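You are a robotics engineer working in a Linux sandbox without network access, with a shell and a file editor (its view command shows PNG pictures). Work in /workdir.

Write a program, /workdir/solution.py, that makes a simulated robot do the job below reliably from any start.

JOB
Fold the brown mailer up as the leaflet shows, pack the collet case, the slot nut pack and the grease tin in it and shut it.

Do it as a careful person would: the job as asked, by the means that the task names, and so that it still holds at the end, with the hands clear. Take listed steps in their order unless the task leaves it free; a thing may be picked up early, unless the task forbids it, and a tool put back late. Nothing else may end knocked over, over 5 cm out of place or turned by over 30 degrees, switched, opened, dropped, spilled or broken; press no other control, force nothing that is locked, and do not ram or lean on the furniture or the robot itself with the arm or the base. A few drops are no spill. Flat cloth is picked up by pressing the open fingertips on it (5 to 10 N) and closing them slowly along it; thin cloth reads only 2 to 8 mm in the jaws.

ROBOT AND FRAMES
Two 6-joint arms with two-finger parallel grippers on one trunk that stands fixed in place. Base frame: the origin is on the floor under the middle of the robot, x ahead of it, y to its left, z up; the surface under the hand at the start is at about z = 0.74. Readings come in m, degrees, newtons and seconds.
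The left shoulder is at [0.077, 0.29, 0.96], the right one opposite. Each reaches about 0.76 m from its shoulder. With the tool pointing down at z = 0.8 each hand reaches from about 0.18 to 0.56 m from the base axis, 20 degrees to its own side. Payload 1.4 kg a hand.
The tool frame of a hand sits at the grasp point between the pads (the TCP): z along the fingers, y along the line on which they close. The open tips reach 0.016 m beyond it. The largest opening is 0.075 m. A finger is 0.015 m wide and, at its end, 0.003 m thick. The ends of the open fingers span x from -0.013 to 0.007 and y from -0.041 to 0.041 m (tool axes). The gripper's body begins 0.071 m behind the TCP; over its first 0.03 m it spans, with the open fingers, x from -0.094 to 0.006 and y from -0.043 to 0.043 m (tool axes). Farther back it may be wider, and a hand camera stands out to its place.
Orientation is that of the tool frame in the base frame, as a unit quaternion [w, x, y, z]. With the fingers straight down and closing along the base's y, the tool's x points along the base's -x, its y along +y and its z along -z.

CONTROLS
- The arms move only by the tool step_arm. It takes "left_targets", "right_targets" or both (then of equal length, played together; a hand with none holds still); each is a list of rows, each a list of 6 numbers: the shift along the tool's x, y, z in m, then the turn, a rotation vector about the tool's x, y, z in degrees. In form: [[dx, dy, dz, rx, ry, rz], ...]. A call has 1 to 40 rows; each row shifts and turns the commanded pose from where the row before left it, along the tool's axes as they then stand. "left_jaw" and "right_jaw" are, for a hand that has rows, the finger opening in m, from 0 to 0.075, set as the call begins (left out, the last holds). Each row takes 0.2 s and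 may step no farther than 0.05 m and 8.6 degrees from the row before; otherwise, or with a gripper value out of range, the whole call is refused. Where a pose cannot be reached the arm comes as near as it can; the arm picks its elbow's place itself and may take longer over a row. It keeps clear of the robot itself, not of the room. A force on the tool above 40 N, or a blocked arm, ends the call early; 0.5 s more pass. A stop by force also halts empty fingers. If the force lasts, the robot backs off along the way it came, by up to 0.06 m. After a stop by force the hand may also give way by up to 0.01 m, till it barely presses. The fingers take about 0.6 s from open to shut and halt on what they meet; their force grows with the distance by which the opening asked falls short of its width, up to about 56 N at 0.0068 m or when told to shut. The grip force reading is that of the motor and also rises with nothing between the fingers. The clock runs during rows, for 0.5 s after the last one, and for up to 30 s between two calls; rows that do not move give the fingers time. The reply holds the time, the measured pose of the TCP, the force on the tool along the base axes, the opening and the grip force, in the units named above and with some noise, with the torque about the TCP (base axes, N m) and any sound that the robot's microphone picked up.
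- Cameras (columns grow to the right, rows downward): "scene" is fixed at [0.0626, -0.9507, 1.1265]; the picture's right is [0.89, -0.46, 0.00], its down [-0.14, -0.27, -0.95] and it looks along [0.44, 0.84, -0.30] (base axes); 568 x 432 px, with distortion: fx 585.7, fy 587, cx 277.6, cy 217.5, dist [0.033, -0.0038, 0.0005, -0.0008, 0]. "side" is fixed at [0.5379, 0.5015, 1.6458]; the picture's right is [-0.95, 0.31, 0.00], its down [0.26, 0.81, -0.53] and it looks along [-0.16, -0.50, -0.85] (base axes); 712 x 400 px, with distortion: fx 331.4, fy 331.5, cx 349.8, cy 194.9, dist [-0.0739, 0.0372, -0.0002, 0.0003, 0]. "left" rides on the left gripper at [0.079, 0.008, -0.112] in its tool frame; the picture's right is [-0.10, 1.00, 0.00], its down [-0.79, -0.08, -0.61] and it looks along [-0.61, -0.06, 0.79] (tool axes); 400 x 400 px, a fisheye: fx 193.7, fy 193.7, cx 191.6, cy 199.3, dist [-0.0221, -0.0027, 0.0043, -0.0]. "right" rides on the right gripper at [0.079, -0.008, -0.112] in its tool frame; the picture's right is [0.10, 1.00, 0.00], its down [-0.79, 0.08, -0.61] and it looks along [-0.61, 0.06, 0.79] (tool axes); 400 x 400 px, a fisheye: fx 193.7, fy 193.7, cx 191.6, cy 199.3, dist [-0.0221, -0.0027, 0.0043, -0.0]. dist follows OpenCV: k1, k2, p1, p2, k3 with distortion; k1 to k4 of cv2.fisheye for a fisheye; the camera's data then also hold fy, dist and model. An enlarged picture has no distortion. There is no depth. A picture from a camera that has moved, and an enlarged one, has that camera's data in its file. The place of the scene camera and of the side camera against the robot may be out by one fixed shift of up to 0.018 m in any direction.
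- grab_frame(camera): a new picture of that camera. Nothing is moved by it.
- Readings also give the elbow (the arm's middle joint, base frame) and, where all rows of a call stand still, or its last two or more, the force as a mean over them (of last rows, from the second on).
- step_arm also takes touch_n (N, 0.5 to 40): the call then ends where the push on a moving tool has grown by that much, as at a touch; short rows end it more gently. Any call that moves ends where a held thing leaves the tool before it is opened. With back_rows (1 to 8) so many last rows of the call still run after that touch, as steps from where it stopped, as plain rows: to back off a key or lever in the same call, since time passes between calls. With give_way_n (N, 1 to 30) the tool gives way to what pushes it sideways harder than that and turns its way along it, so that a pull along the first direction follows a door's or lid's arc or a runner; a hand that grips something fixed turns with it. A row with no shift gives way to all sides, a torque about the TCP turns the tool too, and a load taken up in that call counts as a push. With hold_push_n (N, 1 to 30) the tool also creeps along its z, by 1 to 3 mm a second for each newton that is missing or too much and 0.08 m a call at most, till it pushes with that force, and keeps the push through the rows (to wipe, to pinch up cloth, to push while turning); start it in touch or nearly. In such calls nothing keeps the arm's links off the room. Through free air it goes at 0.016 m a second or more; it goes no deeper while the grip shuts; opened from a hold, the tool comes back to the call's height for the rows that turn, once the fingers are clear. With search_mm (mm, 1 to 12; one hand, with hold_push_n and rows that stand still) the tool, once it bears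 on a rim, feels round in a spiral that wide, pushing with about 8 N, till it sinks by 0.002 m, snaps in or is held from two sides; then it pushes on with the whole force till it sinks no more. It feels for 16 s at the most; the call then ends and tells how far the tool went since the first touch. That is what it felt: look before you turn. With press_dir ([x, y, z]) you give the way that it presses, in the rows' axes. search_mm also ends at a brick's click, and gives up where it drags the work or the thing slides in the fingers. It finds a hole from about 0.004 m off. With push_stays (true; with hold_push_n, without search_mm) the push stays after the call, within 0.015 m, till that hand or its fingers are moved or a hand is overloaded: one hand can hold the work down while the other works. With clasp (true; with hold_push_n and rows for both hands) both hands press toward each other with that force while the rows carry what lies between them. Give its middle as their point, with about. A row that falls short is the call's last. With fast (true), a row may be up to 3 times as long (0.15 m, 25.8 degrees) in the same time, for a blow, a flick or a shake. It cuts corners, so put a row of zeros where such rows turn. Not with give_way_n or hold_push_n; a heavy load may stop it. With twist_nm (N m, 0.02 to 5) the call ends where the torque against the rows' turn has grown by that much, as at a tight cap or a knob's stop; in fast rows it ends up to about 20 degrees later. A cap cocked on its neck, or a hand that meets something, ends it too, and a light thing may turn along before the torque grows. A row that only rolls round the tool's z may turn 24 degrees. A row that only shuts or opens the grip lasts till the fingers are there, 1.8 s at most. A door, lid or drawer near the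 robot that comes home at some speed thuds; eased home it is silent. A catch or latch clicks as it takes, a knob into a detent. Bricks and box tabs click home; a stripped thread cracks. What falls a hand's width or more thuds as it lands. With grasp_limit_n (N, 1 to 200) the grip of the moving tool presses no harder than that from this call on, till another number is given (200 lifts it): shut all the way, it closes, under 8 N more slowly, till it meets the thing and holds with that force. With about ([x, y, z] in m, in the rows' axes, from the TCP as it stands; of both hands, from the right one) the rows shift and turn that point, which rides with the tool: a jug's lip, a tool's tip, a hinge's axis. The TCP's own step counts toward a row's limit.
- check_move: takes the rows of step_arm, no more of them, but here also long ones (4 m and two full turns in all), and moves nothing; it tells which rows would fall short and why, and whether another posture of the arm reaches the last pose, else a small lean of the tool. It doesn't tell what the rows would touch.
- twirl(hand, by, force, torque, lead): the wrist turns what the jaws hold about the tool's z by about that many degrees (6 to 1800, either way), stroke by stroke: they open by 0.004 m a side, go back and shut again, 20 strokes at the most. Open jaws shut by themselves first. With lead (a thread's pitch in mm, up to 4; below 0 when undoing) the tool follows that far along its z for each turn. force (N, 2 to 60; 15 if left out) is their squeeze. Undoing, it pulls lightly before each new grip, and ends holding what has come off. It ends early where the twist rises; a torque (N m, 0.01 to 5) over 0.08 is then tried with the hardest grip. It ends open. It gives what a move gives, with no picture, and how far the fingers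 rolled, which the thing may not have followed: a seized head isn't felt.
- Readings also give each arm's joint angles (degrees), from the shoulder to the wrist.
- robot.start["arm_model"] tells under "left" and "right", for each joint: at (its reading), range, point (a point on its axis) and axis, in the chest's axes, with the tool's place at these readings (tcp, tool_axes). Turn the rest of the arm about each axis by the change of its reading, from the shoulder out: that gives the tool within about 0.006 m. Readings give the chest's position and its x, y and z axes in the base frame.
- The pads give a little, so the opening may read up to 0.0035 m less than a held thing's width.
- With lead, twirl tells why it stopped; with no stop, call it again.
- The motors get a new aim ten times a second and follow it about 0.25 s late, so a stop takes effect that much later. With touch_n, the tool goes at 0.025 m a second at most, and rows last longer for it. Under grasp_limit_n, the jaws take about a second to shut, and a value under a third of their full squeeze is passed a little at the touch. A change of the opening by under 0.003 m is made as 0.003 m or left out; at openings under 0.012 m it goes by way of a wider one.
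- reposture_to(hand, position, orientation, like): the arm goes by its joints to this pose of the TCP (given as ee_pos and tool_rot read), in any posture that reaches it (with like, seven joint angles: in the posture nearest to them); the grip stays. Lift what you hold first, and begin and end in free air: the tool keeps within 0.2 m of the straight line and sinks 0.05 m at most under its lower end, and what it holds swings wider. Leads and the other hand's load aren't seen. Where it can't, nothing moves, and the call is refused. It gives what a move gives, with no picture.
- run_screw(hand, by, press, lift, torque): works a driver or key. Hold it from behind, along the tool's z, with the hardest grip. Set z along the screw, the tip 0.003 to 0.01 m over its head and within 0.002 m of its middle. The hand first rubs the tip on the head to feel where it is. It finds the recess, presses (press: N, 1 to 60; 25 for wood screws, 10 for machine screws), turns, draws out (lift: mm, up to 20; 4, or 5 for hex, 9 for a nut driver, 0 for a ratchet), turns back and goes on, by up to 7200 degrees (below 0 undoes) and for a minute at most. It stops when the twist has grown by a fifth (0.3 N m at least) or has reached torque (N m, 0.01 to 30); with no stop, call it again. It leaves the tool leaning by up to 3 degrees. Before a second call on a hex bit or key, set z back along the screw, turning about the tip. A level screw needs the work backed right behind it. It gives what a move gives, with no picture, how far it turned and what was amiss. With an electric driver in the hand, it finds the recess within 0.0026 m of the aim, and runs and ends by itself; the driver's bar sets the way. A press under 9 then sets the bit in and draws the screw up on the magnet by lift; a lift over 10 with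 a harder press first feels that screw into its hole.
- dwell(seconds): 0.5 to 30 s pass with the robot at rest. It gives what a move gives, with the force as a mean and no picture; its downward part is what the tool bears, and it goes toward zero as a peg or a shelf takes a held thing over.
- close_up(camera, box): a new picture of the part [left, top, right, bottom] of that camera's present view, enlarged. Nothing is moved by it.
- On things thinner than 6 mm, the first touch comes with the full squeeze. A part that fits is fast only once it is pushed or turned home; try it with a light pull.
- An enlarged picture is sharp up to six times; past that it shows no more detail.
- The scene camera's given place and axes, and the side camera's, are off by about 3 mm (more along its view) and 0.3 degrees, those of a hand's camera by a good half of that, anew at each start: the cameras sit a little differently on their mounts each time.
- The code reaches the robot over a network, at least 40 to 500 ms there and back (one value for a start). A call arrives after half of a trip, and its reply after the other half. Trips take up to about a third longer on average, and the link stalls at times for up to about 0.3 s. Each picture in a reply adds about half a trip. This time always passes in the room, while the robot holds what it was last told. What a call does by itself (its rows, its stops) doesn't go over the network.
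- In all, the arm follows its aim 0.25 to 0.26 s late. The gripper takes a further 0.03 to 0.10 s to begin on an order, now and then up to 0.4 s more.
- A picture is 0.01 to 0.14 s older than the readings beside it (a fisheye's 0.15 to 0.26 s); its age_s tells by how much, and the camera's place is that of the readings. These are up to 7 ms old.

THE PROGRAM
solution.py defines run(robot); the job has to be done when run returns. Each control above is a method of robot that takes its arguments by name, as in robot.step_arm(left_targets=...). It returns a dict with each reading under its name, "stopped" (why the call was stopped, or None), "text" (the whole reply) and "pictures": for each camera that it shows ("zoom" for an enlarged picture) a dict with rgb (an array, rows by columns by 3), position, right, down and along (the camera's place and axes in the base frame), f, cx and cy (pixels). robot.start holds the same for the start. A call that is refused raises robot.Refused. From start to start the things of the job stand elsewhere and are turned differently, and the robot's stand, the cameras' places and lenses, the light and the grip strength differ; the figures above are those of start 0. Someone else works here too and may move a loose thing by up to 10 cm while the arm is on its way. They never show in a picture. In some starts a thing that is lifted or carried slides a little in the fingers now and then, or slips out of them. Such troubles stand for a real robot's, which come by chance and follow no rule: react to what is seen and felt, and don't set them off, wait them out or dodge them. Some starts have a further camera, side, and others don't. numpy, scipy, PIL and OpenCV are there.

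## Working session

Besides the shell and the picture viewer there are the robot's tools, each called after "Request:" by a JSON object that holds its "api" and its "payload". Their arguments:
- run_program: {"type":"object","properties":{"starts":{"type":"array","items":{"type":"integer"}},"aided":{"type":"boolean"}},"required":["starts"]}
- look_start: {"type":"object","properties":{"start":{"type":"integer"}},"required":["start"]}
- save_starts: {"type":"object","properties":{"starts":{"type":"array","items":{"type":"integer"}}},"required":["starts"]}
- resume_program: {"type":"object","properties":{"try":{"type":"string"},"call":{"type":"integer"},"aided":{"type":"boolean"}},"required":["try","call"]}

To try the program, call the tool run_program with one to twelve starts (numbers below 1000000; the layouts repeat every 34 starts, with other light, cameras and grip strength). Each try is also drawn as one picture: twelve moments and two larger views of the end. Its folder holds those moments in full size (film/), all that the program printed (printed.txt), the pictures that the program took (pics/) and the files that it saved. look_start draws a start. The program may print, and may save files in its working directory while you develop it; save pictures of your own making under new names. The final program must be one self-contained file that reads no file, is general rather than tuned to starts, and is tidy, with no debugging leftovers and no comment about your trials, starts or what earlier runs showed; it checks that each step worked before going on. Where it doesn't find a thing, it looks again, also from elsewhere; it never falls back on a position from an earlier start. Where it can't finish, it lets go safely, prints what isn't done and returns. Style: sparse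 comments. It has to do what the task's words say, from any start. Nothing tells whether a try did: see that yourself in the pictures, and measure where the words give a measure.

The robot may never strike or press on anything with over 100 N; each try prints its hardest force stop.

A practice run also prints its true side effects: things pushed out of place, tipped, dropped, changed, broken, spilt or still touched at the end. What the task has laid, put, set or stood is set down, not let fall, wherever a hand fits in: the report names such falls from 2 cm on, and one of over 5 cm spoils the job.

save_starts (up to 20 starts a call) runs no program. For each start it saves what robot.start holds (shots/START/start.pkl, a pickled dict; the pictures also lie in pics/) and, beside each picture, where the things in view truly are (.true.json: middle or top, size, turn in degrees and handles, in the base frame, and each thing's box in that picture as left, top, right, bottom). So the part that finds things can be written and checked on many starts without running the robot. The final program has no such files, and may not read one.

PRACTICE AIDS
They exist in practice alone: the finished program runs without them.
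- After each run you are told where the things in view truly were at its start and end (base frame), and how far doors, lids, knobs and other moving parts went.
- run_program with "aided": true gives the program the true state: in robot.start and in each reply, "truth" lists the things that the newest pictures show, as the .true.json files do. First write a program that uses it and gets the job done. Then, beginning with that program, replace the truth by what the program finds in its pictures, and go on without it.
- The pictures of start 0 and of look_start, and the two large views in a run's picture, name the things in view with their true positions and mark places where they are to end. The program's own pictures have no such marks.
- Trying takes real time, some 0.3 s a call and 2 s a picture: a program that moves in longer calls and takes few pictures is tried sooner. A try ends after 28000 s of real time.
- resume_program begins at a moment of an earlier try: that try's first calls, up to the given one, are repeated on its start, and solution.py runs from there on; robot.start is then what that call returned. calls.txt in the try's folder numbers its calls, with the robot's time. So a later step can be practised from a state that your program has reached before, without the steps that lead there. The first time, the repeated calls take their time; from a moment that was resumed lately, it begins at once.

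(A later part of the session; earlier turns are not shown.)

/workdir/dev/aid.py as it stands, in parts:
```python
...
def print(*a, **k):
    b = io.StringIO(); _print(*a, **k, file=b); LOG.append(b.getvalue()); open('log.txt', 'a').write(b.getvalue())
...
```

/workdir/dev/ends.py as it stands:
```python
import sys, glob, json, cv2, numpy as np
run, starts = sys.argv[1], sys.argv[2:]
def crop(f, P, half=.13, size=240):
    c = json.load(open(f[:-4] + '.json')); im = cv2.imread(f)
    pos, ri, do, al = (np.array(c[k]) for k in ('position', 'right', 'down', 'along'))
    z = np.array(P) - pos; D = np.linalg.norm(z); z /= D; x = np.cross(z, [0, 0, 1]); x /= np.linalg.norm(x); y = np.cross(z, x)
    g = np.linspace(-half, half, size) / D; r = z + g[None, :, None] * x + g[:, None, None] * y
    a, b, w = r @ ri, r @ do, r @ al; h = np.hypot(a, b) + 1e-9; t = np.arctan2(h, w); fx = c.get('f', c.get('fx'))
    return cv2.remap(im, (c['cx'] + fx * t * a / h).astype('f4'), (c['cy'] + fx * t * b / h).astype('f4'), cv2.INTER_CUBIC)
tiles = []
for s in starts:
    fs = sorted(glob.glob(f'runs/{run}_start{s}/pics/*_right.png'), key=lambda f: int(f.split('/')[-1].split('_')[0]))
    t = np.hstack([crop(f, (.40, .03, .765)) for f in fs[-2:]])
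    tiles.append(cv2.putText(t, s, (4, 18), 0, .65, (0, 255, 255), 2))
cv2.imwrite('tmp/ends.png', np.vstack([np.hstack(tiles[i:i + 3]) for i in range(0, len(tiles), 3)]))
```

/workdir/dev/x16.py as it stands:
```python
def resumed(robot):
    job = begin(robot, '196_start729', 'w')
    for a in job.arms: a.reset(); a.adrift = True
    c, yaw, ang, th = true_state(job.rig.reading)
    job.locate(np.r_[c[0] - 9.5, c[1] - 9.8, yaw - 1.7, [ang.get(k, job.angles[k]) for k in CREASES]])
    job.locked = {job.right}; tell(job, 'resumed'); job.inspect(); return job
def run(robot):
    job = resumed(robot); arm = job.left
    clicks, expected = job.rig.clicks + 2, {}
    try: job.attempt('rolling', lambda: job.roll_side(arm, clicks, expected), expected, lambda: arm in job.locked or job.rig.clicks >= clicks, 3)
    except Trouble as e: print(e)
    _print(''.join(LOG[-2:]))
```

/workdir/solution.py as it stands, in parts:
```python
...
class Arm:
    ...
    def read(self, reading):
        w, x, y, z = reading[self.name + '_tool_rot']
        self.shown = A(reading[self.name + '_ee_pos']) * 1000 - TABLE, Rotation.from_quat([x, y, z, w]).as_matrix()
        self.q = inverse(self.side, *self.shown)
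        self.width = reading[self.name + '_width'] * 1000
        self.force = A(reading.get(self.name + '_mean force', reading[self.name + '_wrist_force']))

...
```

```bash
cd /workdir; cp tmp/final_195.py solution.py; cut -c1-150 runs/197_start729/log.txt | head -95
```

```text
[615] resumed | 392,35 y-89.3 t0 back=88 beL=85 wingL=4 outerL=50 topL=58 innerL=33 beR=89 outerR=90 topR=84 innerR=96
[625] seen [382.4  26.  -90.8] err [-9.6 -9.  -1.5] 
[633] wall held at [-86  -1  53] F [  0  -1 -14] w0.0 | 392,35 y-89.4 t0 front=88 feR=90
[639] caught | 392,34 y-89.3 t0 feL=87 beL=87 outerL=70
[641] caught | 391,32 y-88.5 t0 beL=102 topL=44 innerL=76 topR=86
[643] caught | 391,32 y-88.5 t0 back=92 feL=89 beL=110 outerL=85 topL=4 innerL=119
  [647] stopped: stopped in row 9 (left hand): the held thing left the tool; the commanded pose is now the measured one
[653] wring -16 at [-86   4  23] F [ -7   0 -15] w14.6 | 391,31 y-88.8 t0 lid=-3 beL=90 outerL=90 topL=41 innerL=128 innerR=94
[655] wring -8 at [-87   3  22] F [ -3   2 -16] w10.8 | 391,31 y-88.8 t0 topL=52 innerL=124
[657] wring -3 at [-88   3  22] F [ -2   2 -15] w8.5 | 391,31 y-89.1 t0 topL=58 innerL=122
[659] wring 2 at [-87   3  22] F [  2   4 -18] w8.2 | 391,31 y-89.1 t0 topL=59 innerL=120
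[661] wring 7 at [-87   3  22] F [  5   5 -20] w9.0 | 391,31 y-89.1 t0 topL=61 innerL=118
[663] wring 11 at [-87   3  21] F [  8   6 -21] w10.8 | 392,31 y-89.1 t0 topL=66 innerL=114
[673] wring -8 at [-86   2  20] F [-7 -5 -9] w11.3 | 391,32 y-88.8 t0 lid=-1 topL=53 innerL=123 topR=87
[675] wring -3 at [-89   3  20] F [ -3   2 -16] w8.6 | 391,32 y-88.8 t0 topL=59 innerL=120
[677] wring 2 at [-87   3  20] F [  2   2 -16] w8.2 | 391,32 y-88.8 t0 
[679] wring 7 at [-87   2  20] F [  6   5 -18] w9.1 | 391,32 y-88.8 t0 topL=62 innerL=118
[681] wring 11 at [-88   2  20] F [  9   5 -16] w10.7 | 391,32 y-88.8 t0 topL=66 innerL=114
[691] wring -8 at [-87   1  21] F [-7 -5 -8] w11.0 | 391,32 y-88.8 t0 topL=54 innerL=123 topR=89 innerR=92
[693] wring -3 at [-89   3  21] F [ -4   1 -16] w8.6 | 391,32 y-88.8 t0 topL=59 innerL=121
[695] wring 2 at [-88   3  21] F [  2   4 -16] w8.2 | 391,32 y-88.8 t0 
[697] wring 7 at [-88   3  21] F [  6   4 -18] w8.9 | 391,32 y-88.8 t0 topL=62 innerL=118
[699] wring 11 at [-88   3  21] F [  7   5 -18] w10.7 | 391,32 y-88.8 t0 topL=67 innerL=113
[709] wring -16 at [-88   4  23] F [ -6   1 -13] w14.6 | 391,32 y-88.8 t0 topL=45 innerL=124
[711] wring -8 at [-88   4  23] F [ -5   1 -16] w10.4 | 391,32 y-88.8 t0 topL=54 innerL=123
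[713] wring -3 at [-89   4  22] F [ -2   3 -16] w8.5 | 391,32 y-88.8 t0 topL=59 innerL=121
[715] wring 2 at [-88   3  22] F [  2   3 -18] w8.2 | 391,32 y-88.8 t0 
[717] wring 7 at [-88   3  22] F [  6   5 -19] w9.1 | 391,32 y-88.8 t0 topL=62 innerL=118
[719] wring 11 at [-88   3  22] F [  8   6 -19] w10.6 | 391,32 y-88.8 t0 topL=67 innerL=113
[729] wring -8 at [-87   1  21] F [ -7  -5 -11] w11.2 | 391,33 y-88.8 t0 topL=53 innerL=123 topR=90 innerR=90
[731] wring -3 at [-90   2  21] F [ -4   2 -16] w8.6 | 391,33 y-88.8 t0 topL=59 innerL=120
[733] wring 2 at [-88   2  21] F [  1   4 -17] w8.2 | 391,33 y-88.8 t0 
[735] wring 7 at [-89   2  21] F [  7   6 -18] w9.0 | 391,33 y-88.8 t0 topL=62 innerL=118
[737] wring 11 at [-89   2  21] F [  8   5 -18] w10.6 | 391,33 y-88.8 t0 front=89 topL=67 innerL=113
[747] wring -8 at [-88   2  22] F [ -7  -5 -10] w11.0 | 391,33 y-88.9 t0 topL=54 innerL=123
[749] wring -3 at [-90   3  21] F [ -3   0 -15] w8.6 | 391,33 y-89.1 t0 topL=59 innerL=121
[751] wring 2 at [-88   2  21] F [  2   4 -18] w8.2 | 391,33 y-89.1 t0 
[753] wring 7 at [-89   2  21] F [  7   4 -17] w9.1 | 391,33 y-89.1 t0 topL=62 innerL=118
[755] wring 11 at [-89   2  21] F [  9   5 -18] w10.7 | 391,33 y-89.1 t0 topL=67 innerL=113
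[765] wring -16 at [-88   5  22] F [ -7   0 -15] w14.8 | 391,33 y-89.1 t0 topL=45 innerL=124
[767] wring -8 at [-89   4  22] F [ -6   2 -16] w10.6 | 391,33 y-89.1 t0 topL=54 innerL=123
[769] wring -3 at [-90   4  21] F [ -4   2 -15] w8.5 | 391,33 y-89.1 t0 topL=58 innerL=121
[771] wring 2 at [-89   4  21] F [  1   3 -15] w8.2 | 391,33 y-89.1 t0 
[773] wring 7 at [-89   4  21] F [  5   4 -18] w9.0 | 391,33 y-89.1 t0 topL=62 innerL=118
[775] wring 11 at [-89   4  21] F [  8   5 -17] w10.6 | 391,33 y-89.1 t0 topL=66 innerL=114
[785] wring -8 at [-88   2  22] F [-7 -5 -9] w11.2 | 390,33 y-89.1 t0 topL=53 innerL=123 topR=92 innerR=89
[787] wring -3 at [-90   3  21] F [ -3   2 -15] w8.6 | 390,33 y-89.1 t0 topL=59 innerL=121
[789] wring 2 at [-89   3  21] F [  1   3 -17] w8.2 | 390,33 y-89.1 t0 
[791] wring 7 at [-89   3  21] F [  5   4 -17] w9.0 | 390,33 y-89.1 t0 topL=62 innerL=118
[793] wring 11 at [-90   3  21] F [  7   6 -17] w10.7 | 390,33 y-89.1 t0 topL=67 innerL=113
[814] wall held at [-85   2  57] F [  1   0 -16] w0.0 | 390,33 y-89.0 t0 feL=88 beL=88 outerL=53 topL=30 innerL=92
[816] seated at [-85   2  56] F [ -1  -1 -17] w0.0 | 390,33 y-89.0 t0 feL=89 topL=27 innerL=95 topR=95 innerR=86
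[824] out | 390,33 y-88.8 t0 feL=86 innerL=72
[835] seen [380.8  24.6 -90.9] err [-9.2 -8.4 -1.9] outerL=52/90 topL=26/81 innerL=72/99 outerR=90/86 topR=95/84 innerR=86/96
a side wall has sprung open
[843] wall held at [-86  -1  52] F [ -1  -1 -14] w0.0 | 390,33 y-88.8 t0 
[849] caught | 390,33 y-89.0 t0 feL=88 outerL=70
[851] caught | 390,33 y-89.0 t0 outerL=75 topL=34 innerL=86
[853] caught | 390,33 y-89.1 t0 beL=89 outerL=85 topL=36 innerL=102
[861] wring -16 at [-89   4  21] F [ -7  -2 -12] w14.6 | 390,33 y-89.1 t0 feL=90 outerL=90 topL=47 innerL=124
[863] wring -8 at [-91   4  20] F [ -6   2 -15] w10.0 | 390,33 y-89.1 t0 topL=56 innerL=122
[865] wring -3 at [-91   4  20] F [ -2   1 -13] w8.5 | 390,33 y-89.1 t0 topL=59 innerL=120
[867] wring 2 at [-90   3  20] F [  3   2 -15] w8.2 | 390,33 y-89.1 t0 
[869] wring 7 at [-90   3  20] F [  6   5 -16] w9.2 | 390,33 y-89.1 t0 topL=62 innerL=118
[871] wring 11 at [-90   4  20] F [  9   4 -18] w11.0 | 390,33 y-89.1 t0 topL=68 innerL=112
[881] wring -8 at [-90   1  20] F [ -7  -5 -10] w10.8 | 390,33 y-89.1 t0 topL=55 innerL=122
[883] wring -3 at [-92   2  20] F [ -2   2 -15] w8.5 | 389,33 y-89.1 t0 topL=59 innerL=120
[885] wring 2 at [-90   2  20] F [  3   4 -16] w8.2 | 389,33 y-89.1 t0 
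[887] wring 7 at [-90   2  20] F [  7   4 -17] w9.1 | 389,33 y-89.1 t0 topL=62 innerL=117
[889] wring 11 at [-91   2  19] F [ 10   5 -18] w11.2 | 389,33 y-89.1 t0 topL=68 innerL=112
[899] wring -8 at [-90   2  21] F [-8 -5 -9] w10.7 | 389,34 y-89.1 t0 topL=56 innerL=121
[901] wring -3 at [-92   3  20] F [ -2   0 -14] w8.5 | 389,34 y-89.1 t0 topL=59
[903] wring 2 at [-91   2  20] F [  3   3 -15] w8.3 | 389,34 y-89.1 t0 innerL=120
[905] wring 7 at [-91   3  20] F [  7   3 -17] w9.1 | 389,34 y-89.1 t0 topL=62 innerL=117
[907] wring 11 at [-91   3  20] F [  9   5 -18] w11.3 | 389,34 y-89.1 t0 topL=69 innerL=111
[917] wring -16 at [-90   4  21] F [ -4   2 -14] w14.5 | 388,34 y-89.1 t0 topL=48 innerL=122
[919] wring -8 at [-92   4  21] F [ -5   1 -17] w9.7 | 388,34 y-89.1 t0 topL=57
[921] wring -3 at [-92   4  21] F [ -1   3 -15] w8.4 | 388,34 y-89.1 t0 topL=59 innerL=120
[923] wring 2 at [-91   4  20] F [  3   3 -16] w8.2 | 388,34 y-89.1 t0 
[925] wring 7 at [-91   4  20] F [  7   6 -17] w9.4 | 388,34 y-89.1 t0 topL=63 innerL=117
[927] wring 11 at [-92   4  20] F [ 10   6 -18] w11.2 | 388,34 y-89.1 t0 topL=68 innerL=112
[937] wring -8 at [-91   2  20] F [-7 -5 -9] w10.6 | 388,35 y-89.1 t0 topL=56 innerL=121
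[939] wring -3 at [-92   3  19] F [ -1   0 -14] w8.5 | 388,35 y-89.1 t0 topL=59
[941] wring 2 at [-91   3  19] F [  3   3 -16] w8.3 | 388,35 y-89.1 t0 innerL=120
[943] wring 7 at [-92   3  19] F [  7   5 -17] w9.4 | 388,35 y-89.1 t0 topL=63 innerL=117
[945] wring 11 at [-92   3  19] F [ 10   5 -18] w11.2 | 388,35 y-89.2 t0 topL=68 innerL=112
[955] wring -8 at [-91   2  20] F [-7 -6 -9] w10.6 | 387,35 y-89.1 t0 topL=57 innerL=121
[957] wring -3 at [-93   3  20] F [ -3   1 -15] w8.5 | 387,35 y-89.4 t0 topL=60
[959] wring 2 at [-92   2  20] F [  3   3 -16] w8.3 | 387,35 y-89.4 t0 innerL=119
[961] wring 7 at [-92   2  19] F [  7   4 -17] w9.4 | 387,35 y-89.4 t0 topL=63 innerL=117
[963] wring 11 at [-92   2  19] F [  9   5 -17] w11.0 | 387,35 y-89.4 t0 topL=68 innerL=112
[973] wring -16 at [-91   5  20] F [-4 -1 -9] w15.4 | 387,35 y-89.4 t0 topL=51 innerL=119
[975] wring -8 at [-93   5  19] F [ -5   0 -15] w9.7 | 387,35 y-89.4 t0 topL=58 innerL=121
[977] wring -3 at [-93   5  19] F [ -1   1 -15] w8.5 | 387,35 y-89.4 t0 topL=60
[979] wring 2 at [-92   4  19] F [  3   2 -14] w8.4 | 387,35 y-89.4 t0 innerL=119
```

```bash
cd /workdir && cmp solution.py tmp/final_195.py && echo same && wc solution.py && python3 dev/ends.py 195 718 727 728 729 730 731 732 733 734 735 736 737 && ls -la tmp/ends.png
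```

```text
same
  2061  13274 103271 solution.py
-rw-r--r-- 1 agent agent 1517278 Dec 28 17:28 tmp/ends.png
```

View /workdir/tmp/ends.png

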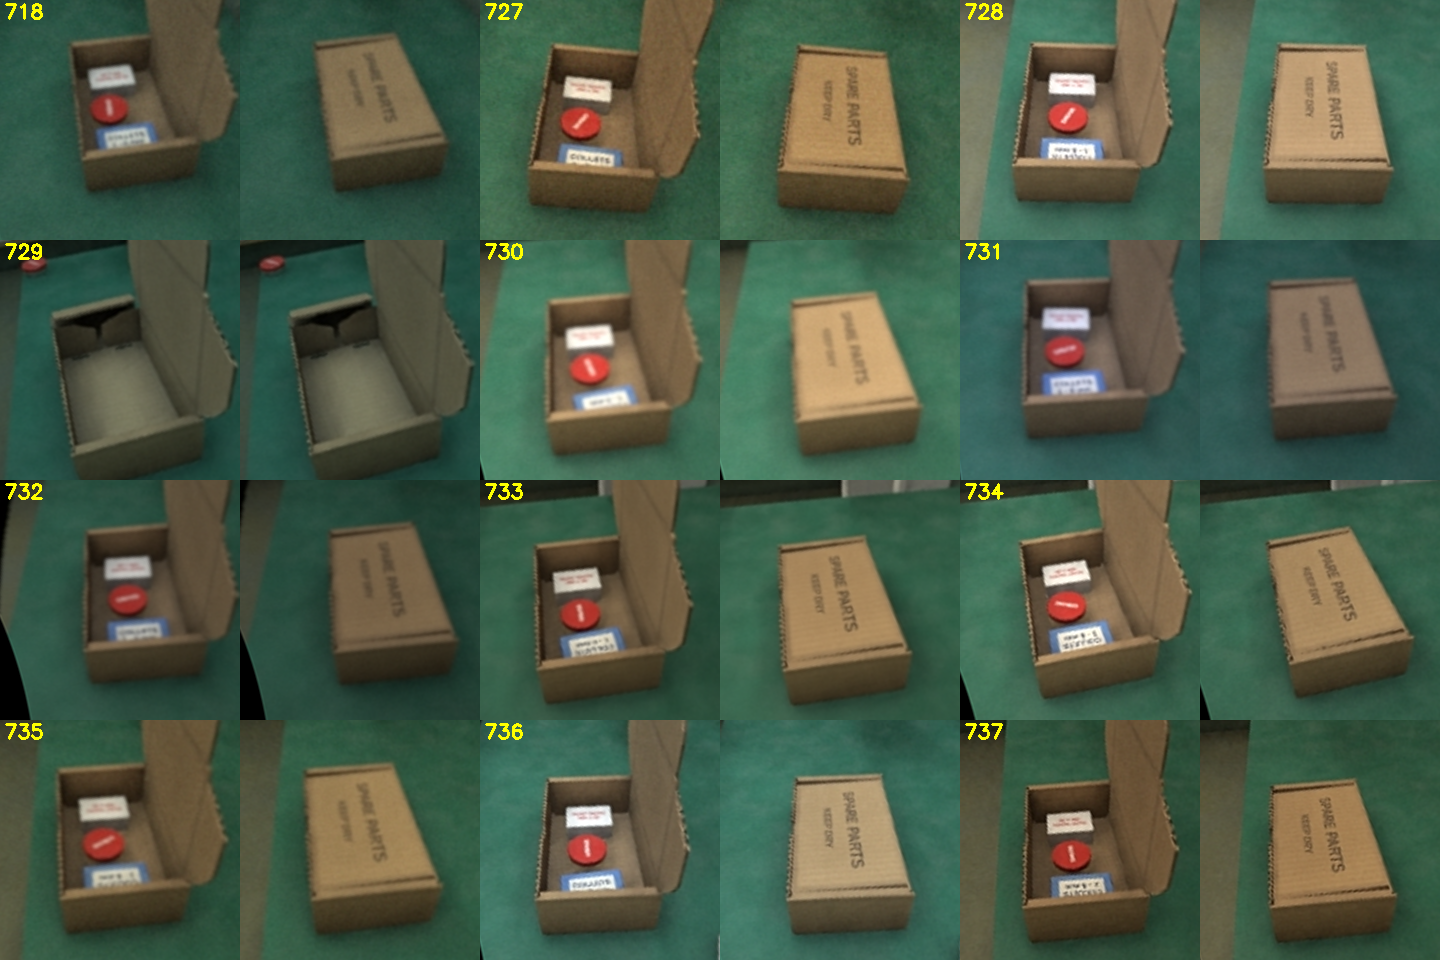

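```bash
cd /workdir && grep -n "#" solution.py | head -60; grep -nE "open\(|pickle|imwrite|truth|np\.load|np\.save|import " solution.py; python3 -c "import ast;ast.parse(open('solution.py').read());print('ok')"
```

```text
25:# ---------------------------------------------------------------- geometry
69:# ---------------------------------------------------------------- arm kinematics
159:# ---------------------------------------------------------------- the mailer
160:# Its frame: u along the length, v toward the lid, z up. L is the end with u < 0.
190:# name: parent, point on the crease, way from the crease to the free edge, outline
208:# ---------------------------------------------------------------- the arms
303:        # The robot refuses to send its camera within 37 mm of the mounting plate; a small deficit is made up ahead.
463:# ---------------------------------------------------------------- seeing
498:        # The green mat sets the white balance. In a camera's first picture it is the greenest large area.
542:# Corners, the thumb notch and the tabs give no clean edge.
625:    # A crease that was worked may have stayed as it was, or lie anywhere short of its aim.
818:# ---------------------------------------------------------------- the job: where things are, and looking at them
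819:# Poses near the mailer are written for the left hand in the mailer's frame and mirrored for the right.
881:        # The robot keeps its gripper's body well off the plate; its wrist may pass over it.
967:            # The last look of the left hand agrees only if the mailer has lain still all along.
1040:# ---------------------------------------------------------------- making room and bringing the mailer round
1044:# Places on the flat mailer's edge that a fingertip can push, with the edge's outward direction.
1048:# Where the fingers come low while folding.
1117:        # A hand that leans back, to reach under the mounting plate, comes and goes along its fingers.
1224:        # Best a spot where the usual grasp across its width is free, else one from which it can be taken further.
1414:# ---------------------------------------------------------------- folding
1415:# Card springs back, so walls and ears are bent to their stop at 140 degrees and held there for a while.
1416:# Front wall, its ear, skew of the fingers, push, downward push.
1419:# Back wall, lid, its wing, skew of the fingers, push, downward push.
1423:# Outer wall, wall top, inner wall, tilt and dip of the hand, jaw, push, reach along the inner wall, inward pull.
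1853:# ---------------------------------------------------------------- packing
1916:# ---------------------------------------------------------------- shutting
1917:# Tuck flap, push on it, draw along it.
1919:# Lid, tuck flap, push on the flap, push on the lid.
1984:        # Tipping the lid draws the box back a little.
5:import re
6:from contextlib import suppress
7:from functools import partial
8:from itertools import product
10:import cv2
11:import numpy as np
12:from scipy.ndimage import map_coordinates
13:from scipy.optimize import least_squares
14:from scipy.spatial.transform import Rotation
ok
```

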